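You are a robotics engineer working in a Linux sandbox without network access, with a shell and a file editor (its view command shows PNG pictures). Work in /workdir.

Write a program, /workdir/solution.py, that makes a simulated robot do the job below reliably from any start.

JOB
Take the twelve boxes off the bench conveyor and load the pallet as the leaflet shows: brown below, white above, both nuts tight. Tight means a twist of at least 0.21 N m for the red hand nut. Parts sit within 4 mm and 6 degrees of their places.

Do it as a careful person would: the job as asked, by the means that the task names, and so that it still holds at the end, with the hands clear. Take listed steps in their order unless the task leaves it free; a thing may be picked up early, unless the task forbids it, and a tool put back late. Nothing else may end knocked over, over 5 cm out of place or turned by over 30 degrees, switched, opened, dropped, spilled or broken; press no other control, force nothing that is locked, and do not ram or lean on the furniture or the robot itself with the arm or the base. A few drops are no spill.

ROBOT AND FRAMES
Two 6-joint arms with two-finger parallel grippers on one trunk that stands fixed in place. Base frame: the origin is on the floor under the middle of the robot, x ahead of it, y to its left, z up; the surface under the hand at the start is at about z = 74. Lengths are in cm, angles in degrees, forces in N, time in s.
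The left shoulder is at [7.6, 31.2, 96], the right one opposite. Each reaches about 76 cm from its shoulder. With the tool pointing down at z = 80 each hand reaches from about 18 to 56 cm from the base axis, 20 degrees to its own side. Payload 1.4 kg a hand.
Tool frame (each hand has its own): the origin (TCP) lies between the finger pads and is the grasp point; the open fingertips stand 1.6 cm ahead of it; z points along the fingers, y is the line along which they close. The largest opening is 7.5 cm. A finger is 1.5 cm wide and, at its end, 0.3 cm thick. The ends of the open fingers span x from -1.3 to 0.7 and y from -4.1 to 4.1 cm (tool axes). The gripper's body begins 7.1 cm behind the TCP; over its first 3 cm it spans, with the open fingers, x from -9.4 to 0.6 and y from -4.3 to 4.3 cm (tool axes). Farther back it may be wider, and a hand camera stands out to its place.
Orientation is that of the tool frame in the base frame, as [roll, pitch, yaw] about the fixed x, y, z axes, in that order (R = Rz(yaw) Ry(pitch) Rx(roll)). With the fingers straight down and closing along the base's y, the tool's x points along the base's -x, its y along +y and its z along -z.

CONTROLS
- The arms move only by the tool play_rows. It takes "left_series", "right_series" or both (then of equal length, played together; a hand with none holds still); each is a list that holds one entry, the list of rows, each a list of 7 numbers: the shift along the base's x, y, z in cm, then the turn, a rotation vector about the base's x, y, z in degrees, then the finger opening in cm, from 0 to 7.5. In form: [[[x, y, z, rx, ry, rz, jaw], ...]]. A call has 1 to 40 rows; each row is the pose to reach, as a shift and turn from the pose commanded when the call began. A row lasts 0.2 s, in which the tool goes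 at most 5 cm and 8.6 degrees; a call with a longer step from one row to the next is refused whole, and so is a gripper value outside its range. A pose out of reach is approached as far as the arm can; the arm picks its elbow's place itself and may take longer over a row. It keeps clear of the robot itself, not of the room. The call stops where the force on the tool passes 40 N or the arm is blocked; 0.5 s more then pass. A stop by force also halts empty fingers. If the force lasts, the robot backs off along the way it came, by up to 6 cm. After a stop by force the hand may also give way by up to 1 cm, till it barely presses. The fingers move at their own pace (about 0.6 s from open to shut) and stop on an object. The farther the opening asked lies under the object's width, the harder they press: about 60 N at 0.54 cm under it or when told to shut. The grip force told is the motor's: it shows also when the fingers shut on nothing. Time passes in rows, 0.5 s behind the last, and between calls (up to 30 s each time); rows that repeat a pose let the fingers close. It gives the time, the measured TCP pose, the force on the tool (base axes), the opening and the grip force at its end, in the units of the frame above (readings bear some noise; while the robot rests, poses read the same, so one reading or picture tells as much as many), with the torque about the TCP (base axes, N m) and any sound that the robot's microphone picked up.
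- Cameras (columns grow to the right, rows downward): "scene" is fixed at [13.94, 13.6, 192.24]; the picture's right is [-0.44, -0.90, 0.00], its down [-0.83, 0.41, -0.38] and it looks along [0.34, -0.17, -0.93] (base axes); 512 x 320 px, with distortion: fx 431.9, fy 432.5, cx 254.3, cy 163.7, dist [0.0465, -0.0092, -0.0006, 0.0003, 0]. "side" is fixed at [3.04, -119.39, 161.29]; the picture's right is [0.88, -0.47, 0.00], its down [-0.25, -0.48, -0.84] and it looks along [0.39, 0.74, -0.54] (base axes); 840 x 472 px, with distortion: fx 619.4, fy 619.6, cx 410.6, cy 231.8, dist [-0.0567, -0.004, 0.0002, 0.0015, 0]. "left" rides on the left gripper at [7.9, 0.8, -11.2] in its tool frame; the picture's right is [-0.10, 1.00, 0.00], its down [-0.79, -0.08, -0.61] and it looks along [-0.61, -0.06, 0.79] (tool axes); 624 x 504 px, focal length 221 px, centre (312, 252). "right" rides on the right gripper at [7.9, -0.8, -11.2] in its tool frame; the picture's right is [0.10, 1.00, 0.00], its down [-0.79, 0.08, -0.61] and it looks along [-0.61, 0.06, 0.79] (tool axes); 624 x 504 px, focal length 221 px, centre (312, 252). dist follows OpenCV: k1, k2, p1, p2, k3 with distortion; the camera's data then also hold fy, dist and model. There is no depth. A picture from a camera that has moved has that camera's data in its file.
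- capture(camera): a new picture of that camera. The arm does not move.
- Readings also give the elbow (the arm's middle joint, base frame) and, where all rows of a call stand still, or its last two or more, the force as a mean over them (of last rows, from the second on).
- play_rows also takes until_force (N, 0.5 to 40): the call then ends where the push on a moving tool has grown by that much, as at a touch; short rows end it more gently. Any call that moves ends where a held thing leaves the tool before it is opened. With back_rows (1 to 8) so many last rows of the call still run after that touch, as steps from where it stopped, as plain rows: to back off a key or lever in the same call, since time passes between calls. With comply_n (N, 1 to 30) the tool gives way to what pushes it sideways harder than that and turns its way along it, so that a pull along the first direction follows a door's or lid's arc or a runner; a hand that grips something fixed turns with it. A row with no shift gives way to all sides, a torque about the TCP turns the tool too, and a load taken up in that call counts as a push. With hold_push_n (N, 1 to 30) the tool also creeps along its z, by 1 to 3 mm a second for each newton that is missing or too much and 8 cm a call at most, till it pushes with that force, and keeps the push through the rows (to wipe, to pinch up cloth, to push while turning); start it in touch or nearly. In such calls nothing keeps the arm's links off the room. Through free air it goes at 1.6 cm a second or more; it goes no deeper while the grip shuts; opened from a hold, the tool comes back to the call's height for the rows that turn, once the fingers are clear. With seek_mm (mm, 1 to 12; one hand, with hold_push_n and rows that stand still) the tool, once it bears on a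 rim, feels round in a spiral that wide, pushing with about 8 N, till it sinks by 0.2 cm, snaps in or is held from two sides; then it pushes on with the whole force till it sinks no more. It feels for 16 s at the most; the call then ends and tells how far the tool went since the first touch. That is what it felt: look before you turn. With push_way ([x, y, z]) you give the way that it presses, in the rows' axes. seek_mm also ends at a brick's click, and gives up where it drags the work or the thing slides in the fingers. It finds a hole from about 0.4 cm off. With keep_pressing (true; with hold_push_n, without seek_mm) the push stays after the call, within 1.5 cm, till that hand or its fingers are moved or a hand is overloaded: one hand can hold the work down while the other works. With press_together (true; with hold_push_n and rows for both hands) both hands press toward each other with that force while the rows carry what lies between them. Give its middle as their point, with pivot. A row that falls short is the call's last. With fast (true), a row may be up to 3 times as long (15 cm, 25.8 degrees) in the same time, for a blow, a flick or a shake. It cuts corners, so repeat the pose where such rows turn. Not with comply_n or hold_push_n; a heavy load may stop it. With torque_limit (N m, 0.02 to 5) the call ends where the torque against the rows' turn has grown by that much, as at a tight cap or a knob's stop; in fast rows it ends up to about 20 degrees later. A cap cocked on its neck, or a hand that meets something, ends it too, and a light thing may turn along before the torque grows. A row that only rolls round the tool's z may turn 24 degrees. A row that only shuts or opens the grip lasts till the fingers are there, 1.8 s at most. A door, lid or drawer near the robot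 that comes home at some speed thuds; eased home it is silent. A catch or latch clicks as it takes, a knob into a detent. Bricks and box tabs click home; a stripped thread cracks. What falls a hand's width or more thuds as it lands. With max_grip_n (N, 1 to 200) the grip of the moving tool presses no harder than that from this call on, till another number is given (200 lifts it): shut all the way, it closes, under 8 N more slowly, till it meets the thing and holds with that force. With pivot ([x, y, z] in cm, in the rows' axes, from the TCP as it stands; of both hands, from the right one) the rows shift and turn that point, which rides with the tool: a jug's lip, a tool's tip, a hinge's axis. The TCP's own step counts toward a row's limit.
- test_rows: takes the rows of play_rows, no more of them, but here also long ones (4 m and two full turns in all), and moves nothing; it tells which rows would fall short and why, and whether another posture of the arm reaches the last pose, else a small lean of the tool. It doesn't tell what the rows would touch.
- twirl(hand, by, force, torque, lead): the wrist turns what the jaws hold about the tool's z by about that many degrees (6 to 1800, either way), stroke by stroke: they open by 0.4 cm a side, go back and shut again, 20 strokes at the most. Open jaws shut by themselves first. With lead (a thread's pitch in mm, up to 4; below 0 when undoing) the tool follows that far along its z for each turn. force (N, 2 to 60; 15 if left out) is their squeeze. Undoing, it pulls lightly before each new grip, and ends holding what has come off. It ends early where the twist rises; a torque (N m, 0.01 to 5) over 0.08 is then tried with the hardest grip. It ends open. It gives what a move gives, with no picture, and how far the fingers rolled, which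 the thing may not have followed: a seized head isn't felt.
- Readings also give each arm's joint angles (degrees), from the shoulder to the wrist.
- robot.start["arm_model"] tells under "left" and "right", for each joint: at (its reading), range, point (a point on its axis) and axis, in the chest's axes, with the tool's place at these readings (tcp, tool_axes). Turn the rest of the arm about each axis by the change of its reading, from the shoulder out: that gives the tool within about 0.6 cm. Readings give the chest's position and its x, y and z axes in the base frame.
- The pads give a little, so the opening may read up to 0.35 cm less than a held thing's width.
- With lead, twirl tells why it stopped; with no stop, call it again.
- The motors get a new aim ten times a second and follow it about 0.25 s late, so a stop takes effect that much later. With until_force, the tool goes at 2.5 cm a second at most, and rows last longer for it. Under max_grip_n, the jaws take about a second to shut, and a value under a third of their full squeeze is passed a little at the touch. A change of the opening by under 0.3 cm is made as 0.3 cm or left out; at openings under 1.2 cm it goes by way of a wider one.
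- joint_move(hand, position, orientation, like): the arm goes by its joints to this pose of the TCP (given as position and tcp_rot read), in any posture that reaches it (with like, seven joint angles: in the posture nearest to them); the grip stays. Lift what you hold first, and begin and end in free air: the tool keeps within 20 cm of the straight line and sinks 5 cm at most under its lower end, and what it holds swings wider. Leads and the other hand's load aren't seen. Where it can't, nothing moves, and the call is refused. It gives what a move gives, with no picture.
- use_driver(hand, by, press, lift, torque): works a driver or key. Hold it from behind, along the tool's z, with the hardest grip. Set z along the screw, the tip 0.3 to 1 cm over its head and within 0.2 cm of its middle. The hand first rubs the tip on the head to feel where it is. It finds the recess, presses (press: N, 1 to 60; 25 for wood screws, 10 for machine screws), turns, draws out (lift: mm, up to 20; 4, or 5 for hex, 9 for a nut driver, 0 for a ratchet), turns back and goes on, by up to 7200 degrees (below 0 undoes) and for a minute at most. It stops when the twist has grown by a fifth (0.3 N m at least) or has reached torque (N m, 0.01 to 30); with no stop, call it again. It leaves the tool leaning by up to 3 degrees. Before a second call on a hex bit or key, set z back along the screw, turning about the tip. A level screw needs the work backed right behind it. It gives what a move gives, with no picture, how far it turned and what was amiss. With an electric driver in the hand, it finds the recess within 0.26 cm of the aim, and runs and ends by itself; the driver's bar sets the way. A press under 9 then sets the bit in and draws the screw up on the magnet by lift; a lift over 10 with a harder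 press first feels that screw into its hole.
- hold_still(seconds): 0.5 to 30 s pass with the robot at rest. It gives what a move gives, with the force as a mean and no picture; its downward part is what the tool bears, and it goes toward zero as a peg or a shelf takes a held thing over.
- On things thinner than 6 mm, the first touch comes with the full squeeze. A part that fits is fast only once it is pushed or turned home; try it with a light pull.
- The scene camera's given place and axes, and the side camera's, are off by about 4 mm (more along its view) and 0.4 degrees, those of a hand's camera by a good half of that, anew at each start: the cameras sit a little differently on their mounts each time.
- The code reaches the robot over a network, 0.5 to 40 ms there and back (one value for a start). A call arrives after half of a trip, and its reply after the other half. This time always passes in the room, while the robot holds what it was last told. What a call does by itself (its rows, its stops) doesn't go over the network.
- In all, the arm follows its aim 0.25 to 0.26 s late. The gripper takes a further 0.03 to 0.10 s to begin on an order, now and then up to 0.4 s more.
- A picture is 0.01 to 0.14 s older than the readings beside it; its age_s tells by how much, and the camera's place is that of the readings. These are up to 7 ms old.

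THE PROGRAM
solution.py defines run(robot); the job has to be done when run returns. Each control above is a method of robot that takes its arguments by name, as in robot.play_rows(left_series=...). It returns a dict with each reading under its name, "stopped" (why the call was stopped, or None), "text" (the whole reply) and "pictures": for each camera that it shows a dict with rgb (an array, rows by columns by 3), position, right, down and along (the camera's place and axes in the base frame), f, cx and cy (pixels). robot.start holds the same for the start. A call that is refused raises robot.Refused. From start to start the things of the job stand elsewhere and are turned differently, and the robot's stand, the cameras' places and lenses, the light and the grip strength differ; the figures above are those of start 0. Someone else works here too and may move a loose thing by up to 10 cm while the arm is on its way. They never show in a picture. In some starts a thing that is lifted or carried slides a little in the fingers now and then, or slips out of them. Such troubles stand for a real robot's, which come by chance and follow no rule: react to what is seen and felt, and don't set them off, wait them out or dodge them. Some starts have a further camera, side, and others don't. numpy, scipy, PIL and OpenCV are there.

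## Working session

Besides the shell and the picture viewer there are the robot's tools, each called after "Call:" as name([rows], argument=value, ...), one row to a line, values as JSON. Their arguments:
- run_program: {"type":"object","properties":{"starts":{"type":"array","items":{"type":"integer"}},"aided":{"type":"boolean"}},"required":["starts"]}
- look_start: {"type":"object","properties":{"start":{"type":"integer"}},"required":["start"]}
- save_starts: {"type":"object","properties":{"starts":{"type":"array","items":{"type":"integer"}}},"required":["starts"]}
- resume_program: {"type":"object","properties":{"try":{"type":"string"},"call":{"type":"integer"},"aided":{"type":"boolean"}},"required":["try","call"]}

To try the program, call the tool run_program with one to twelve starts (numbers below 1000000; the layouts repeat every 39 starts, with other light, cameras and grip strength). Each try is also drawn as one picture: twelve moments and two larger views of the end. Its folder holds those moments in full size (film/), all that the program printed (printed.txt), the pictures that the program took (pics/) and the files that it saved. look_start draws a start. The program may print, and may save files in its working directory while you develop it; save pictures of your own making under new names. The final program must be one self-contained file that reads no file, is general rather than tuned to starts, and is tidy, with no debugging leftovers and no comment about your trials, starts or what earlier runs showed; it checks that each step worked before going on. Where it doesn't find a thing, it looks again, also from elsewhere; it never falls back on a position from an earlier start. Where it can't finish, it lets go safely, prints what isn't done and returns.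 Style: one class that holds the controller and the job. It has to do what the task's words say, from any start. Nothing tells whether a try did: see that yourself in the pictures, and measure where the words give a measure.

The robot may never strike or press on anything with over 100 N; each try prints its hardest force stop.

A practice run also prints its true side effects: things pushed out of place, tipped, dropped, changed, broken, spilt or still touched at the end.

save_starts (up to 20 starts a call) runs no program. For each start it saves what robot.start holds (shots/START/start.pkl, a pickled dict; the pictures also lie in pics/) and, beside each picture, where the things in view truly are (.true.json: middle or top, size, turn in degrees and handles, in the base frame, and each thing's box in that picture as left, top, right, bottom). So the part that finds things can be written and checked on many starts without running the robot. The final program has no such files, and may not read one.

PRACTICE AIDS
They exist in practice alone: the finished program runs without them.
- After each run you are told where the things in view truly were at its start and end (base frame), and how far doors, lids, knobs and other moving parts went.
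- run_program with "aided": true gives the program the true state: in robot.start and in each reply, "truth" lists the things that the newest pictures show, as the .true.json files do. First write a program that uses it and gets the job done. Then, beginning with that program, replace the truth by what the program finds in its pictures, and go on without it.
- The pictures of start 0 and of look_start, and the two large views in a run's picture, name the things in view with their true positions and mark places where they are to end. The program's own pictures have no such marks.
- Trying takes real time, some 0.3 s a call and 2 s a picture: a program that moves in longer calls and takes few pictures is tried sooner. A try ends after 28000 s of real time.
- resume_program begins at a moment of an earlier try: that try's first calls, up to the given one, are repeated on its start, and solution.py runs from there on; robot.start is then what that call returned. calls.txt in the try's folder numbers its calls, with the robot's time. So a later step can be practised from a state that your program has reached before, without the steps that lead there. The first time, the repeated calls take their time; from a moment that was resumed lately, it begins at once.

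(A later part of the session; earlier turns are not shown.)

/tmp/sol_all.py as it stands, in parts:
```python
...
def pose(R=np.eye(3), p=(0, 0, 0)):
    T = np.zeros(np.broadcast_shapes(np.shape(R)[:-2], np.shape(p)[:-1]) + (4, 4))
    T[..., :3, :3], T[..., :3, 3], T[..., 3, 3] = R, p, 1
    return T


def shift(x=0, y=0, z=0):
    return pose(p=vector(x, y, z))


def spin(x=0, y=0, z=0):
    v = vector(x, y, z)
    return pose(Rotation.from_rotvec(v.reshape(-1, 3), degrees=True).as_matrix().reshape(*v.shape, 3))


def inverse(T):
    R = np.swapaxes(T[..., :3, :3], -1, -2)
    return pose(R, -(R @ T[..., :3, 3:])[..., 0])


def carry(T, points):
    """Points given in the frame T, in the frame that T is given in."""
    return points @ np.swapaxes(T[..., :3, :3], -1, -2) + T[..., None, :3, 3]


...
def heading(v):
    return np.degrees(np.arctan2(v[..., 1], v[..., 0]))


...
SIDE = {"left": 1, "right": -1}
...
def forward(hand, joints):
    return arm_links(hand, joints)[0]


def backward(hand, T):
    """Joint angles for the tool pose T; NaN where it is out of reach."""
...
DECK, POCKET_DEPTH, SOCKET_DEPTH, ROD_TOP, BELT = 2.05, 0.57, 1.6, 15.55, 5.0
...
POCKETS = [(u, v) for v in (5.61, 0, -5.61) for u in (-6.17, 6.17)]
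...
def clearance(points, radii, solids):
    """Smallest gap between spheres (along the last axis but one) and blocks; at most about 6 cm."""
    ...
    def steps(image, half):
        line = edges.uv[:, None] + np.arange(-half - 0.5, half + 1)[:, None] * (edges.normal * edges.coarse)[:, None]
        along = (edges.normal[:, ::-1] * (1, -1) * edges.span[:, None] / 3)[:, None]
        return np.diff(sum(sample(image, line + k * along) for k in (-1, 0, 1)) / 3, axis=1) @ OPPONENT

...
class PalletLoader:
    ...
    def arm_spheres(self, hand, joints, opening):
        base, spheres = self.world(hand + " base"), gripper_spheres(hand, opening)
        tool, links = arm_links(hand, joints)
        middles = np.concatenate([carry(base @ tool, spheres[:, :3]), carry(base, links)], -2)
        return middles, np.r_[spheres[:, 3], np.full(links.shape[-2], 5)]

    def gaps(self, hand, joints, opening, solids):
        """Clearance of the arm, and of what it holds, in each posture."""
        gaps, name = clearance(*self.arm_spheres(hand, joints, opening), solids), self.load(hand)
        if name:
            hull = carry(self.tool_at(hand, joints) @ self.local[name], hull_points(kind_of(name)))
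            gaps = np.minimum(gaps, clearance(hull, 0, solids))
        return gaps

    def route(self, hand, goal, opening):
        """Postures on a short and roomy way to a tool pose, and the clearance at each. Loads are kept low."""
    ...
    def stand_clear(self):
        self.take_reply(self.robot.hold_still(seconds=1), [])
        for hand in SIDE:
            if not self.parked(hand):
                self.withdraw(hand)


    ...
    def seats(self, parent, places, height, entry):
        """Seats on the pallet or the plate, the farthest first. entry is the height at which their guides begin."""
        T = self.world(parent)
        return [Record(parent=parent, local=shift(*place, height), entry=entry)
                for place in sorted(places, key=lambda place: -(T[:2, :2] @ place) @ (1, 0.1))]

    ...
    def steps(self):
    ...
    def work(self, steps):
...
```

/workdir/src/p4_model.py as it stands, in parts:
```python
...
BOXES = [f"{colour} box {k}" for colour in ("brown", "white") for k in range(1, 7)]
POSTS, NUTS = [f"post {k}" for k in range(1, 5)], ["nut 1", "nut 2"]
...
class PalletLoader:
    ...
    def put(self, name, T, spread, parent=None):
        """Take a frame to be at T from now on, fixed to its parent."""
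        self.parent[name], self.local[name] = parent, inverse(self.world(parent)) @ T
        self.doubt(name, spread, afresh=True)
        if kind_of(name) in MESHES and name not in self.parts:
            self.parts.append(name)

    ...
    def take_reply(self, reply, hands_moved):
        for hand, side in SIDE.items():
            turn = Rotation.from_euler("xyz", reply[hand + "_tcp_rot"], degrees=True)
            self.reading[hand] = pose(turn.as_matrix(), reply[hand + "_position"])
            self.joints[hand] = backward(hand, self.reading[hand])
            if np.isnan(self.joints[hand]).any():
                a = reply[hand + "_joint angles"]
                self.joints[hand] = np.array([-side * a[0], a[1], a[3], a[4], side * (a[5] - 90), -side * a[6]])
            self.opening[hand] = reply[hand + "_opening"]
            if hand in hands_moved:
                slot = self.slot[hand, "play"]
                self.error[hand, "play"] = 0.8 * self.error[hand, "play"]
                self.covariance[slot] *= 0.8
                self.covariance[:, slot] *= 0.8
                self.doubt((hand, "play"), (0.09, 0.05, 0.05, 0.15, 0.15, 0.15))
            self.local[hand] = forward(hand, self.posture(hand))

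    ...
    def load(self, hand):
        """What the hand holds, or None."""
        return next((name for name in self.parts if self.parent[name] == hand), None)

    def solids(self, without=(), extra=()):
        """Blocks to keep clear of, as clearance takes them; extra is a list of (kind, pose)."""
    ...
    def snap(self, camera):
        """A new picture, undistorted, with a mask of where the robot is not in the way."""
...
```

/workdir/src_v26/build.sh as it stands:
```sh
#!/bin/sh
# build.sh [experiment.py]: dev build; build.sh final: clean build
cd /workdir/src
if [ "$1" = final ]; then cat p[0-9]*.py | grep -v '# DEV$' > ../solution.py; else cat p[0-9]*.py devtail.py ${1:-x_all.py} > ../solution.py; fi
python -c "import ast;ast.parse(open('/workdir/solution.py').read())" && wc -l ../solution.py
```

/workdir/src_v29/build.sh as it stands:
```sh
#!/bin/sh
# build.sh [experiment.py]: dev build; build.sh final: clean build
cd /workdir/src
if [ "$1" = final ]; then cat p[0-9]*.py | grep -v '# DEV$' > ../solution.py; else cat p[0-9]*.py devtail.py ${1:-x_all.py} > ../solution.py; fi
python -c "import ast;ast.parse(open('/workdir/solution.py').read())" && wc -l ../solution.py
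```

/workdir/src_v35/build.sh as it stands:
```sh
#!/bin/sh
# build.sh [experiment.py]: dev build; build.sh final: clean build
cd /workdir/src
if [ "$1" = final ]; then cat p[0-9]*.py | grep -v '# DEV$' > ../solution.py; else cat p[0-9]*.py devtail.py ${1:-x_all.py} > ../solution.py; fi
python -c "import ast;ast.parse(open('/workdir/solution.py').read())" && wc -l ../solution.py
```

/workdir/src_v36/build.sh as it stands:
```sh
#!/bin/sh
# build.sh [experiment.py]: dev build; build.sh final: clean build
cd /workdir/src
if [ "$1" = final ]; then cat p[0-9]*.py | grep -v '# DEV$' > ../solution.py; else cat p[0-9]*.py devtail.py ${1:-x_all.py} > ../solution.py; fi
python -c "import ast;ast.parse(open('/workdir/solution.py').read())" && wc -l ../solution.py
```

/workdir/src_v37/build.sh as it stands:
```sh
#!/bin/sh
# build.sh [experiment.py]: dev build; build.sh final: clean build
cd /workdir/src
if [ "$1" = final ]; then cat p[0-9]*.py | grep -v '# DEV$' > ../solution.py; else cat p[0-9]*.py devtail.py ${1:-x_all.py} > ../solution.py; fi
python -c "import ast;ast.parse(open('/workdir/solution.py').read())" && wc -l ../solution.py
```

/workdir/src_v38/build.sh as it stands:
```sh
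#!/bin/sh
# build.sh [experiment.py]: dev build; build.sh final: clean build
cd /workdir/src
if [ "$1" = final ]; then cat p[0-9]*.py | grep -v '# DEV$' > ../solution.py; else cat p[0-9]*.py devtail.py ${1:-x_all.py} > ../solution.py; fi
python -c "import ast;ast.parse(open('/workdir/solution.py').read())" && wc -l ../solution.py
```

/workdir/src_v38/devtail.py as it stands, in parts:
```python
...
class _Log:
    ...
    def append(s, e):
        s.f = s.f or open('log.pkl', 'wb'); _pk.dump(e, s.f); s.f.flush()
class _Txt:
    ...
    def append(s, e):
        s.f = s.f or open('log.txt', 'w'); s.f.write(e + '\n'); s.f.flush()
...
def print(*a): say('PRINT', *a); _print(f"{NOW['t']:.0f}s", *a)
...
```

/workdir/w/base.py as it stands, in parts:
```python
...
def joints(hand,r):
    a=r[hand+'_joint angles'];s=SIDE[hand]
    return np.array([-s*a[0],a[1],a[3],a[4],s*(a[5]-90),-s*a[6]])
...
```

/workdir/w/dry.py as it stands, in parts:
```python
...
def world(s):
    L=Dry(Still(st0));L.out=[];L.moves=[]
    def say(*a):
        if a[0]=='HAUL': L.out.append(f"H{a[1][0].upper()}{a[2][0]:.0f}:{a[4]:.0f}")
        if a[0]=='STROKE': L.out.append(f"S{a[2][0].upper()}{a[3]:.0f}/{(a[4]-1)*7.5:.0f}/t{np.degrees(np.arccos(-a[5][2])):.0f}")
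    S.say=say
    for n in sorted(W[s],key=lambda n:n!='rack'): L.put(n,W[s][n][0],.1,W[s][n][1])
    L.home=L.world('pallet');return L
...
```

View /workdir/w/a.png

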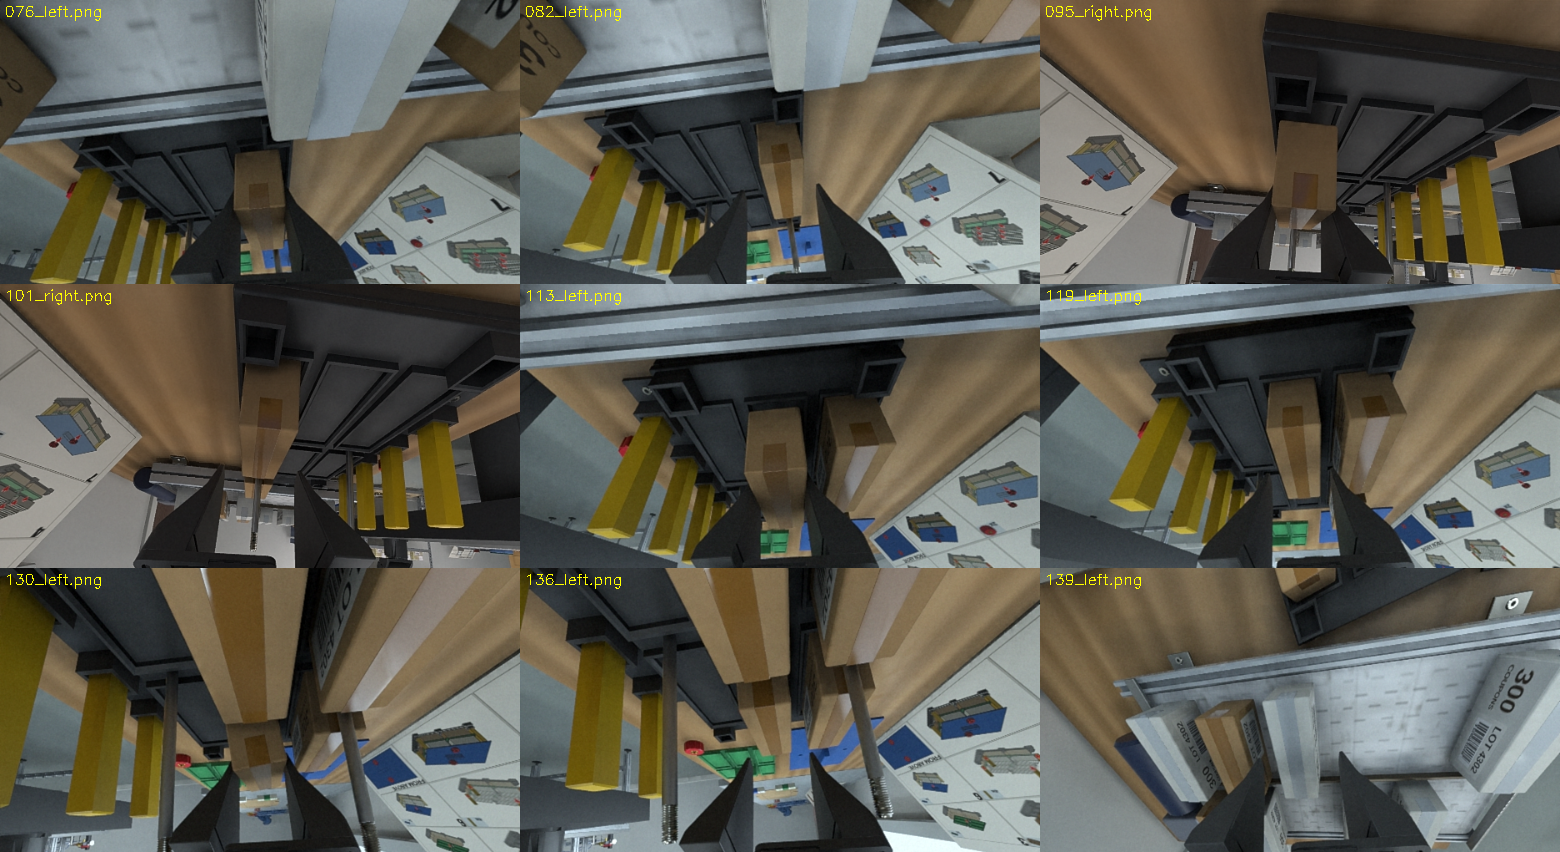

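```bash
cd /workdir/w; cat > t86.py <<'E'
from dry import *
def cam(f):
    p=json.load(open(f));u,_,v=np.linalg.svd(np.c_[p['right'],p['down'],p['along']]);return pose(u@v,p['position'])
L=world(0);mount=inverse(L.reading['left'])@cam('/workdir/start0/pics/000_left.json')
A,B=(cam(f'/workdir/runs/038_start156/pics/{n}_left.json')@inverse(mount) for n in (136,139))
print(A[:3,3],A[:3,2],backward('left',A),'\n',B[:3,3],B[:3,2],backward('left',B))
yaw=heading(A[:3,1]);yaw=(yaw+90)%180-180;pin=(A@shift(z=.8))[:3,3]
P=shift(pin[0],-7.8,L.world('pallet')[2,3])@spin(z=yaw);print(P[:3,3],yaw,pin)
L.put('pallet',P,.1)
for n in BOXES[:6]+NUTS: L.parts.remove(n)
for n,s in zip(BOXES[:4],L.seats('pallet',POCKETS,DECK,0)): L.put(n,P@s.local,.1,'pallet')
L.joints['left']=backward('left',A);L.local['left']=A;L.opening['left']=4.9
rods=L.solids(L.parts,[('pallet',P)])[5:7]
for i in range(12):
    t=time.time()
    try: path,g=L.route('left',B,5.8)
    except RuntimeError as e: print(e);continue
    fine=np.column_stack([np.interp(np.arange(0,len(path)-1,.1),np.arange(len(path)),j) for j in path.T]);r=L.gaps('left',fine,5.8,rods);k=r.argmin()
    c,rad=L.arm_spheres('left',fine[k],5.8);who=clearance(c[:,None],rad[:,None],rods).argmin()
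    print(f'{time.time()-t:.1f}s rod gap {r.min():.2f} at {k/10}/{len(path)}',carry(inverse(forward('left',fine[k])),c[who][None]),np.round(g[:16],1))
E
OMP_NUM_THREADS=1 python t86.py
```

```text
[ 50.89 -11.38  85.74] [ 0.04 -0.66 -0.75] [-37.62  67.29  33.48  49.13 -29.75  48.86] 
 [55.27 15.32 86.91] [ 0.09 -0.01 -1.  ] [-11.86  54.94  49.51  70.53   0.5  -93.93]
[50.93 -7.8  74.04] -92.60412277135839 [ 50.93 -11.9   85.14]
0.0s rod gap -0.62 at 0.2/47 [[-0.37 -4.05 -5.7 ]] [-0.6 -0.5  0.   0.5  1.   1.3  1.4  1.6  1.7  1.8  1.9  2.   2.1  2.2  2.4  2.5]
0.0s rod gap -0.61 at 0.0/46 [[-0.37 -4.05 -5.7 ]] [-0.6 -0.2  0.3  0.8  1.3  1.4  1.5  1.4  1.4  1.5  1.7  1.9  2.   2.1  2.2  2.3]
0.0s rod gap -0.61 at 0.0/50 [[-0.37 -4.05 -5.7 ]] [-0.6 -0.3  0.1  0.4  0.8  1.2  1.5  1.5  1.6  1.7  1.7  1.7  1.8  1.9  2.   2.1]
0.0s rod gap -0.61 at 0.0/46 [[-0.37 -4.05 -5.7 ]] [-0.6 -0.1  0.4  0.9  1.3  1.6  1.5  1.5  1.7  1.9  2.1  2.2  2.3  2.4  2.5  2.6]
0.0s rod gap -0.61 at 0.0/49 [[-0.37 -4.05 -5.7 ]] [-0.6 -0.2  0.2  0.8  1.3  1.5  1.6  1.7  1.8  1.7  1.7  1.9  2.3  2.4  2.5  2.6]
0.0s rod gap -0.61 at 0.0/45 [[-0.37 -4.05 -5.7 ]] [-0.6 -0.3  0.2  0.4  0.8  0.9  0.9  1.1  1.3  1.3  1.8  2.1  2.1  2.2  2.3  2.4]
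0.0s rod gap -0.61 at 0.0/46 [[-0.37 -4.05 -5.7 ]] [-0.6 -0.1  0.4  1.   1.4  1.5  1.7  1.7  1.4  1.6  2.1  2.2  2.3  2.4  2.5  4. ]
0.0s rod gap -0.61 at 0.0/47 [[-0.37 -4.05 -5.7 ]] [-0.6 -0.1  0.4  1.1  1.4  1.4  1.5  1.6  1.7  1.8  1.9  2.   2.1  2.2  2.3  2.4]
0.0s rod gap -0.61 at 0.0/44 [[-0.37 -4.05 -5.7 ]] [-0.6 -0.2  0.4  0.8  1.3  1.3  1.5  1.5  1.5  1.8  2.   2.1  2.2  2.3  2.4  2.5]
0.0s rod gap -0.61 at 0.0/45 [[-0.37 -4.05 -5.7 ]] [-0.6 -0.2  0.3  0.7  1.1  1.2  1.2  1.4  1.5  1.7  2.   2.1  2.2  2.3  2.3  2.4]
0.0s rod gap -0.61 at 0.0/50 [[-0.37 -4.05 -5.7 ]] [-0.6 -0.3  0.1  0.5  0.8  1.3  1.6  1.7  1.8  1.9  2.   2.1  2.2  2.3  2.3  2.4]
0.0s rod gap -0.61 at 0.0/54 [[-0.37 -4.05 -5.7 ]] [-0.6 -0.3  0.2  0.6  1.2  1.4  1.6  1.7  1.8  1.9  2.1  2.2  2.3  2.5  2.6  2.8]
```

```bash
cd /workdir/src; cat > x9.py <<'E'
def job(L):
    st = L.steps(); L.work(st[:2] + [st[5]])
    pc, stn = L.place_costs, L.stances
    least = 2 if L.home[0, 3] < 50 else 3
    def stances(*a):
        c, o = stn(*a); c[:len(c) // 7 * (2 * least - 1)] = np.inf; return c, o
    def place_costs(hand, name, grips, seat):
        L.stances = stances if seat.parent and L.load(hand) else stn
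        try: return pc(hand, name, grips, seat)
        finally: L.stances = stn
    L.place_costs = place_costs
    L.handled['lid'] = 18
    st[6][1](*st[6][2:]); L.stand_clear(); L.snap('scene')
E
./build.sh x9.py; cd ../w; (OMP_NUM_THREADS=1 python dry.py 0 21 11 13 14 16 4 9 > dryA.txt 2>&1 &) ; (OMP_NUM_THREADS=1 python dry.py 10 15 17 18 23 25 29 33 > dryB.txt 2>&1 &)
```

```text
2046 ../solution.py
```

Call:
run_program(starts=[122,151], aided=true)

```text
start 122: the program ran to its end; ended at 192 s after 104 calls; force stops 0; side effects: none; picture: runs/039_start122/film.png
truly, at the start (base frame, cm): transit pallet middle [47.8, -13.4, 81.8], turned -81.0 degrees; brown coupon box middle [27.7, 23.6, 81.7], turned -86.0 degrees; white coupon box middle [33.7, 23.0, 81.7], turned -89.0 degrees; white coupon box middle [40.1, 23.1, 81.7], turned -89.0 degrees; brown coupon box middle [46.8, 23.0, 81.7], turned -83.0 degrees; white coupon box middle [52.9, 23.1, 81.7], turned -89.0 degrees; brown coupon box middle [59.9, 22.9, 81.7], turned -91.0 degrees; white coupon box middle [27.3, 11.0, 81.7], turned -89.0 degrees; brown coupon box middle [33.7, 11.2, 81.7], turned -89.0 degrees; brown coupon box middle [39.5, 10.2, 81.7], turned -94.0 degrees; white coupon box middle [46.9, 10.8, 81.7], turned -93.0 degrees; brown coupon box middle [52.9, 11.2, 81.7], turned -90.0 degrees; white coupon box middle [58.7, 11.0, 81.7], turned -87.0 degrees; layer plate middle [31.8, -46.7, 75.8], turned -84.0 degrees; corner post middle [29.0, -2.7, 80.2], turned -90.0 degrees; corner post middle [29.0, -7.9, 80.2], turned -90.0 degrees
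truly, at the end (base frame, cm): transit pallet middle [47.8, -13.4, 81.8], turned -81.0 degrees; brown coupon box middle [27.7, 23.6, 81.7], turned -86.0 degrees; white coupon box middle [33.7, 23.0, 81.7], turned -89.0 degrees; white coupon box middle [40.1, 23.1, 81.7], turned -89.0 degrees; brown coupon box middle [46.8, 23.0, 81.7], turned -83.0 degrees; white coupon box middle [52.9, 23.1, 81.7], turned -89.0 degrees; brown coupon box middle [59.9, 22.9, 81.7], turned -91.0 degrees; white coupon box middle [27.3, 11.0, 81.7], turned -89.0 degrees; brown coupon box middle [33.7, 11.2, 81.7], turned -89.0 degrees; brown coupon box middle [39.5, 10.2, 81.7], turned -94.0 degrees; white coupon box middle [46.9, 10.8, 81.7], turned -93.0 degrees; brown coupon box middle [52.9, 11.2, 81.7], turned -90.0 degrees; white coupon box middle [58.7, 11.0, 81.7], turned -87.0 degrees; layer plate middle [31.8, -46.7, 75.8], turned -84.0 degrees; corner post middle [52.3, 0.4, 81.9], turned -171.0 degrees; corner post middle [56.3, -25.1, 81.9], turned -171.0 degrees
wall 396 cpu 49 MB 155

start 151: the program ran to its end; ended at 257 s after 140 calls; force stops 0; side effects: none; picture: runs/039_start151/film.png
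truly, at the start (base frame, cm): transit pallet middle [55.1, -15.1, 81.8], turned -97.0 degrees; brown coupon box middle [32.5, 22.7, 81.7], turned -85.0 degrees; white coupon box middle [38.7, 23.0, 81.7], turned -89.0 degrees; white coupon box middle [45.1, 23.1, 81.7], turned -89.0 degrees; brown coupon box middle [50.9, 23.3, 81.7], turned -91.0 degrees; white coupon box middle [57.9, 23.1, 81.7], turned -89.0 degrees; brown coupon box middle [64.3, 22.8, 81.7], turned -91.0 degrees; white coupon box middle [32.3, 11.0, 81.7], turned -89.0 degrees; brown coupon box middle [37.9, 10.5, 81.7], turned -86.0 degrees; brown coupon box middle [45.4, 10.3, 81.7], turned -88.0 degrees; white coupon box middle [51.5, 10.9, 81.7], turned -90.0 degrees; brown coupon box middle [57.5, 10.5, 81.7], turned -86.0 degrees; white coupon box middle [64.3, 11.2, 81.7], turned -91.0 degrees; layer plate middle [35.1, -45.1, 75.8], turned -90.0 degrees; corner post middle [34.0, -2.7, 80.2], turned -90.0 degrees; corner post middle [34.0, -7.9, 80.2], turned -90.0 degrees
truly, at the end (base frame, cm): transit pallet middle [48.3, -16.1, 81.8], turned -101.0 degrees; brown coupon box middle [32.5, 22.7, 81.7], turned -85.0 degrees; white coupon box middle [38.7, 23.0, 81.7], turned -89.0 degrees; white coupon box middle [45.1, 23.1, 81.7], turned -89.0 degrees; brown coupon box middle [50.9, 23.3, 81.7], turned -91.0 degrees; white coupon box middle [57.9, 23.1, 81.7], turned -89.0 degrees; brown coupon box middle [64.3, 22.8, 81.7], turned -91.0 degrees; white coupon box middle [32.3, 11.0, 81.7], turned -89.0 degrees; brown coupon box middle [37.9, 10.5, 81.7], turned -86.0 degrees; brown coupon box middle [45.4, 10.3, 81.7], turned -88.0 degrees; white coupon box middle [51.5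, 10.9, 81.7], turned -90.0 degrees; brown coupon box middle [57.5, 10.5, 81.7], turned -86.0 degrees; white coupon box middle [64.3, 11.2, 81.7], turned -91.0 degrees; layer plate middle [35.1, -45.1, 75.8], turned -90.0 degrees; corner post middle [39.3, -27.5, 81.9], turned -101.0 degrees; corner post middle [57.2, -4.6, 81.9], turned 169.0 degrees
wall 471 cpu 68 MB 366
```

```bash
cd /workdir/runs; for f in 039*/log.txt; do sed -n '/MOVE right lid/,$p' $f | cut -c1-150 | grep -v 'look\|RSS'; done; cat ../w/dryA.txt ../w/dryB.txt
```

```text
154 #82 MOVE right lid [ 52.58 -50.57] -> pallet [0. 0.] cost 4.98 grip [0.33 0.   2.43] [-0.41 -0.   -0.91] pitch 0.0 open 3.5
160 #85   at grip [ 0.04 -0.01  0.02  0.2  -0.22 -0.12]
162 #87   closed 1.37 54.0
164 #89   lifted 1.37 in hand [-0.05  0.03 -0.09 -0.43  0.06 -0.2 ] trim [ 0.08 -0.58 -0.41 -0.24 -0.82 -0.02]
164 #89   place 15.65 [0.   0.   0.13 4.   0.   0.  ] 3.57
175 #91   hover [-0.25 -0.49  2.86 -2.42  0.56  0.22] slid [-0.    0.01  0.05  0.3   0.11  0.21]
176 #92   settled [-0.03 -0.07  2.68 -0.29 -0.07 -0.02]
178 #93   down [-0.   -0.06  0.95 -0.14 -0.23 -0.02]
178 #94   home [-0.14  0.26  0.33  0.88 -0.23 -0.11]
181 #98   sits True [ 0.01  0.05  0.07  0.32  0.21 -0.01]
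218 #118 MOVE right lid [ 55.76 -48.72] -> pallet [0. 0.] cost 5.25 grip [0.33 0.   2.43] [-0.41  0.   -0.91] pitch 0.0 open 3.5
224 #121   at grip [-0.02 -0.1  -0.12  0.09  0.33 -0.11]
226 #123   closed 1.38 58.0
228 #125   lifted 1.38 in hand [ 0.05 -0.02 -0.05  0.34  0.04  0.07] trim [ 0.1  -1.33  0.43 -0.71 -0.36  0.  ]
228 #125   place 29.13 [  0.     0.     0.19  -0.     9.42 179.75] 3.58
238 #127   hover [-0.62 -0.43  3.17 -1.49  0.88 -0.19] slid [-0.    0.01  0.01  0.26  0.04  0.11]
239 #128   settled [-0.11 -0.04  2.63 -0.23 -0.01 -0.07]
240 #129   down [-0.03 -0.01  1.09 -0.26 -0.11 -0.01]
241 #130   home [ 0.03  0.01  0.66  0.76 -0.67 -0.27]
245 #134   sits True [-0.01  0.06  0.07  0.31  0.21 -0.19]
0 HR-9:2 b5L11 b4R10 b1L7 b2L20 w5~L4 b6L26 w3~L10 b3~L44 b3R13 peR6 w5L4 w3R7 w4L4 w1L13 w2L3 w6L25 p1L4 p4R15 p2L3 p3R3 ldR9 n1R4 n2R4 SR17/90/t28 SR7/180/t4 HR8:9 (38s)
21 HR-2:2 b4R13 b5R5 b1R9 b2~L20 b2R4 w5~L7 b6L21 w3~L8 b3~L48 b3R8 peR5 w5L14 w3R4 w4R5 w1R11 w2L6 w6~L45 w6R3 p2R16 p4R15 p1L4 p3R4 ldR12 n1R4 n2R4 SR7/180/t4 SR14/135/t28 (48s)
11 n2~R14 HR-8:2 b5L5 b4R6 b1L6 b2L10 b6L17 w3~L6 b3L28 peR6 w3L5 w4R15 w5L4 w1L10 w2L3 w6L16 p1L4 p4R4 p2L3 p3R3 ldR5 n1R5 n2R5 SR17/90/t32 SR8/180/t4 HL8:13 (62s)
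13 n1~R10 n2~R10 HR-9:2 b4R22 b5R5 b1L8 b2~L22 b2R6 w5~L5 b6L19 w3~L9 b3~L41 b3R9 peR5 w5L14 w3R5 w4R6 w1R13 w2L5 w6~L35 w6R4 p1L7 p4R15 p2L4 p3R3 ldR12 n1R5 n2R5 SR15/90/t24 SR7/180/t4 HR8:10 (97s)
14 n1~R13 n2~R12 HR-6:2 b1L20 b4R8 b5L6 b2~L24 b2R8 w5~L7 b6L13 w3~L9 b3~L45 b3R14 peR5 w5L7 w3R5 w1L7 w4R7 w2L4 w6L29 p1L7 p4R14 p2L3 p3R3 ldR10 n1R6 n2R5 SR16/90/t28 SR7/180/t4 HR7:13 (76s)
16 n2~R19 HR-8:2 b4R7 b5R3 b1L15 b2~L19 b2R3 b3L20 w5~L7 b6R14 peR5 w5~L15 w5R2 w4R3 w1R8 w2R10 w3L9 w6R24 p1L7 p3R15 p2L4 p4R2 ldR6 n2R5 n1R5 SR11/135/t20 SR7/180/t0 HR8:12 (57s)
4 b5R5 b4R6 b3L5 b6R11 b1L5 b2R16 peR5 w5R3 w2R9 w1L5 w6R18 w3L4 w4L11 p1L5 p4R3 p3R5 p2R2 ldR5 n2R3 n1R4 SR9/180/t8 SR7/180/t0 (33s)
9 b4R4 b5R6 b6R11 b2L6 b1~L18 b1R4 b3L15 peR5 w5R2 w3L4 w4R8 w2L6 w1R9 w6L11 p1R7 p2L7 p3R2 p4R2 ldR5 n1R5 n2R4 SR8/180/t8 SR7/180/t0 (46s)
10 n2~R12 HR-6:2 b4R9 b5R3 b2L7 b1R20 b6L18 b3~L34 b3R5 peR5 w5R5 w4R5 w1L7 w2R16 w3L7 w6~L30 w6R4 p1L4 p4R15 p2L3 p3R2 ldR5 n1R5 n2R5 SR12/135/t20 SR7/180/t0 HR6:12 (50s)
15 n2~R12 HR-4:2 b1L4 b4R8 b5L4 b2L10 b6L11 w3~L6 b3L23 peR6 w3L6 w4R16 w5L4 w1L11 w2L3 w6L15 p1L4 p4R3 p2L3 p3R3 ldR6 n1R4 n2R5 SR17/90/t32 SR8/180/t8 HL6:13 (55s)
17 n1~R10 HR-6:2 b1L11 b4R4 b5L6 b2L20 b6L8 w3~L6 b3~L29 b3R6 peR5 w3L10 w4R5 w5L5 w1L18 w2L3 w6L17 p1L6 p4R3 p2L3 p3R2 ldR5 n2R4 n1R5 SR15/90/t24 SR7/180/t4 HR7:13 (80s)
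18 HR-4:1 b4R6 b5R2 b6R14 b2R16 b1L8 b3~L23 b3R4 peR5 w5R3 w4R5 w1R8 w2R8 w3L6 w6~L23 w6R4 p1L7 p2R15 p3R5 p4R2 ldR5 n1R5 n2R4 SR12/135/t20 SR7/180/t0 HR5:13 (47s)
23 n2~R10 HR-6:2 b4R2 b5R5 b1R7 b2L10 b6R15 w3~L7 b3L18 peR5 w3~L15 w3R1 w4R2 w1R6 w2R7 w5R7 w6L18 p3R9 p1L5 p4R2 p2R2 ldR6 n1R3 n2R4 SR8/180/t8 SR7/180/t0 HR7:14 (79s)
25 HR-4:1 b6L13 b4R6 b5L5 b2L19 b1L6 b3~L28 b3R6 peR8 w5R6 w4R15 w3L6 w2R19 w1L4 w6L14 p1L6 p3R3 p2L3 p4R2 ldR5 n2R5 n1R4 SR15/135/t32 SR7/180/t4 (40s)
29 n2~R14 HR-2:2 b4R8 b5R3 b2L13 b1R20 b6L10 w3~L7 b3~L28 b3R4 peR5 w3L19 w4R5 w5L8 w1R11 w2L5 w6~L27 w6R4 p1L7 p4R5 p2L3 p3R2 ldR5 n1R5 n2R5 SR13/135/t24 SR7/180/t4 (69s)
33 n1~R9 n2~R11 HR-8:2 b4R2 b5R5 b1R8 b2L14 b6R17 b3L26 peR5 w4R2 w5R3 w1R10 w2R7 w3R17 w6L19 p1R9 p2L7 p4R2 p3R2 ldR6 n2R5 n1R4 SR9/180/t8 SR7/180/t0 HR8:13 (66s)
```

```bash
cd /workdir/src; ./build.sh final; cd ../w; cat > t87.py <<'E'
from dry import *
def cam(f):
    p=json.load(open(f));u,_,v=np.linalg.svd(np.c_[p['right'],p['down'],p['along']]);return pose(u@v,p['position'])
L=world(0);ims=[]
for s,lo,hi in ((129,200,232),(122,345,392)):
    for f in sorted(glob.glob(f'/workdir/runs/038_start{s}/pics/*.png')):
        n,c=f.split('/')[-1][:-4].split('_')
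        if lo<=int(n)<=hi:
            if c in SIDE:
                T=cam(f[:-3]+'json')@inverse(inverse(L.reading[c])@cam(f'/workdir/start0/pics/000_{c}.json'));print(s,n,c,T[:3,3],T[:3,2],backward(c,T))
            im=cv2.resize(cv2.imread(f)[:340],(400,220));cv2.putText(im,f'{s} {n} {c}',(4,16),0,.5,(0,255,255),1);ims.append(im)
while len(ims)%4: ims.append(0*ims[0])
cv2.imwrite('/workdir/w/a.png',np.vstack([np.hstack(ims[i:i+4]) for i in range(0,len(ims),4)]))
E
OMP_NUM_THREADS=1 python t87.py; cd ../runs; grep -H 'ROBOT.*blocked' 0[23]*/log.txt | cut -c1-170
```

```text
1954 ../solution.py
129 203 left [62.56 28.42 85.34] [ 0.25 -0.53 -0.81] [  3.78  60.31  45.25  59.85 -32.77  92.65]
129 205 left [ 45.   -14.22  85.59] [ 0.15 -0.55 -0.82] [-46.69  57.74  50.66  40.44 -15.67  36.74]
129 229 left [49.36 28.71 94.4 ] [ 0.24 -0.   -0.97] [-1.56 33.62 68.34 64.04  0.25 -2.27]
129 231 left [48.4  22.16 91.74] [ 0.37  0.55 -0.75] [-20.46  27.96  87.13  53.27  40.06 -73.1 ]
122 346 left [29.73 -0.63 87.03] [-0.04 -0.58 -0.81] [-44.85  16.03 115.02  24.04 -26.28  37.33]
122 350 left [29.77 -0.72 87.13] [-0.04 -0.59 -0.81] [-44.83  15.92 115.05  23.8  -26.51  37.33]
122 353 left [54.13  0.82 91.8 ] [ 0.11 -0.62 -0.77] [-25.25  55.67  40.63  58.62 -31.24  47.17]
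122 376 left [47.73 11.02 96.23] [ 0.38 -0.01 -0.92] [-26.09  32.1   67.53  59.5    8.98 -17.27]
122 380 right [50.31 -1.53 97.36] [ 0.12  0.71 -0.69] [ 24.92  36.56  64.56  48.1   36.46 -50.46]
122 385 left [52.44  9.07 91.18] [ 0.79 -0.03 -0.61] [-30.05  24.62 103.13   3.62  21.73 -14.44]
122 392 left [48.34 12.35 95.62] [ 0.31 -0.2  -0.93] [-22.05  32.05  68.92  57.8   -4.2    9.94]
023_start11/log.txt:1334 #774 ROBOT ['stops so far: 2, the hardest at 40 N', 'stopped in row 1 (right hand): the arm was blocked (hand on something outside); the commande
025_start21/log.txt:384 #178 ROBOT ['stopped in row 6 (right hand): the arm was blocked (hand on something outside); the commanded pose is now the measured one']
026_start16/log.txt:1180 #729 ROBOT ['stopped in row 1 (right hand): the arm was blocked (hand on something outside); the commanded pose is now the measured one']
026_start26/log.txt:1436 #834 ROBOT ['stopped in row 2 (left hand): the arm was blocked (hand on something outside); the commanded pose is now the measured one']
035_start60/log.txt:876 #425 ROBOT ['stopped in row 5 (right hand): the arm was blocked; the commanded pose is now the measured one']
035_start60/log.txt:1021 #468 ROBOT ['stopped in row 11 (right hand): the arm was blocked; the commanded pose is now the measured one']
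```

View /workdir/w/a.png

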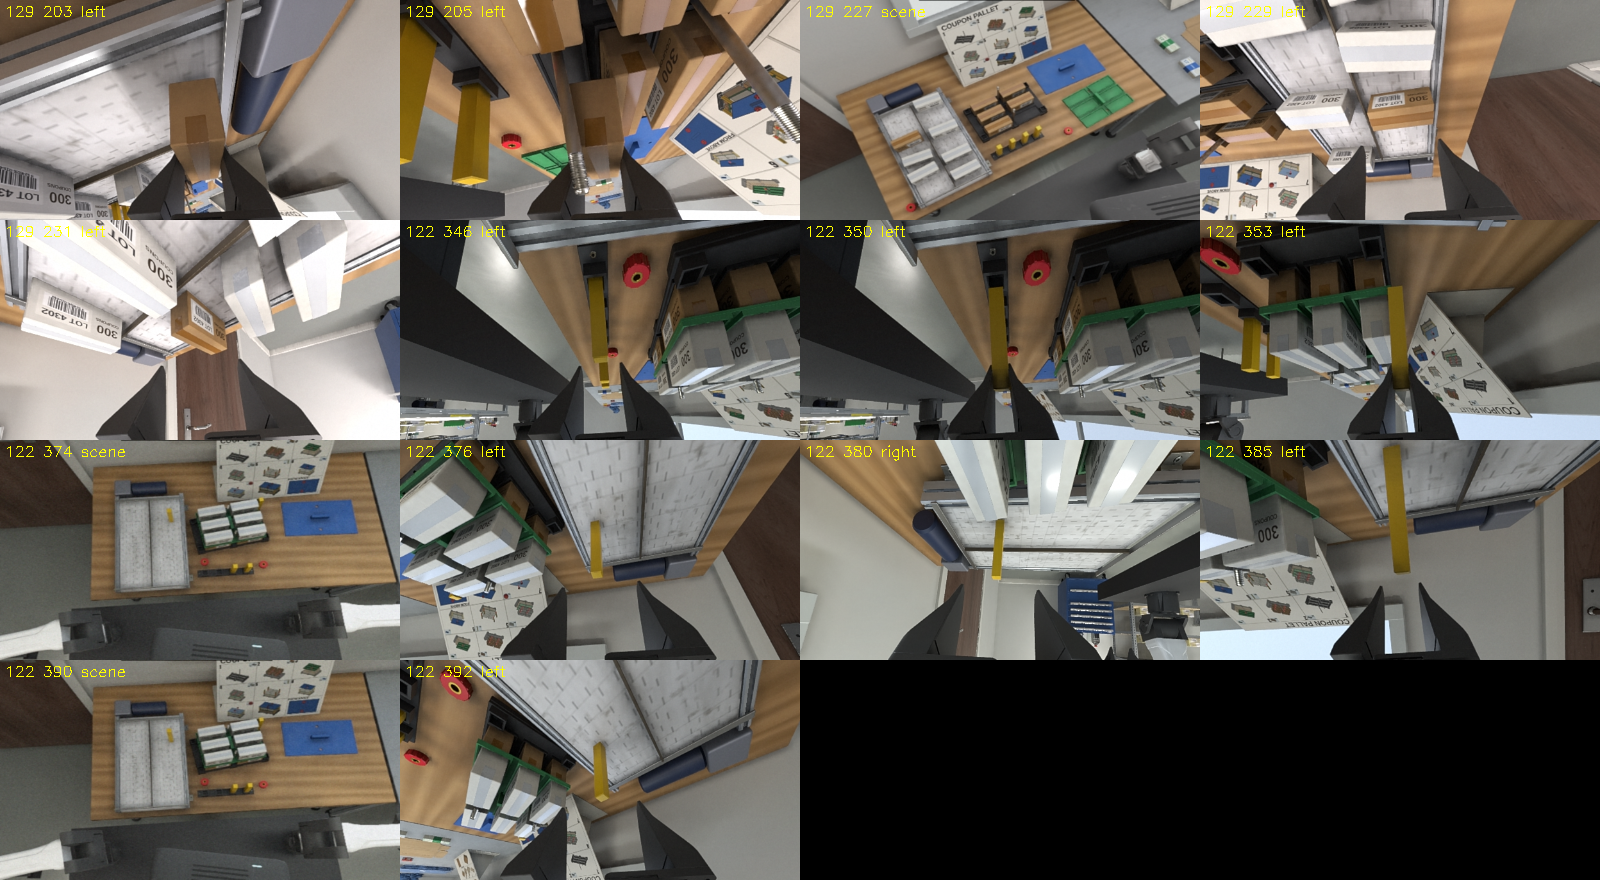

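```bash
cd /workdir/src; ./build.sh final; cd ..; python w/lint.py; awk 'length>120{print FNR": "length}' solution.py; grep -n 'say\|DEV\|truth\|open(\|pickle' solution.py; diff solution_v38.py solution.py; cp solution.py solution_v39.py; pgrep -fa 'dry.py|t8[0-9].py'
```

```text
1954 ../solution.py
unused def __init__
unused var grips self
677a678
>         self.handled = Counter()            # how often a hand has gone for each part
1308,1309c1309,1311
<         if name in BOXES:    # it may go in leaning a little, lower edge first
<             lean = np.repeat((0, -4, 4, -8, 8, -12, 12), len(turns))
---
>         if name not in POSTS + NUTS:    # it may go in leaning a little, lower edge first
>             grade = np.repeat((0, -1, 1, -2, 2, -3, 3), len(turns))
>             lean = grade * (4 if name in BOXES else 2)
1311c1313
<             extra = (np.abs(lean) + (lean / 3) ** 2)[:, None]
---
>             extra = (4 * np.abs(grade) + 1.8 * grade ** 2)[:, None]
1430c1432
<         if best.cost > 5 * DETOUR:
---
>         if pick.cost > 2 * DETOUR and best.cost > 5 * DETOUR:
1874a1877,1879
>         self.handled[move.name] += 1
>         if self.handled[move.name] > 20:
>             raise RuntimeError(f"{move.name} has been tried too often")
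```

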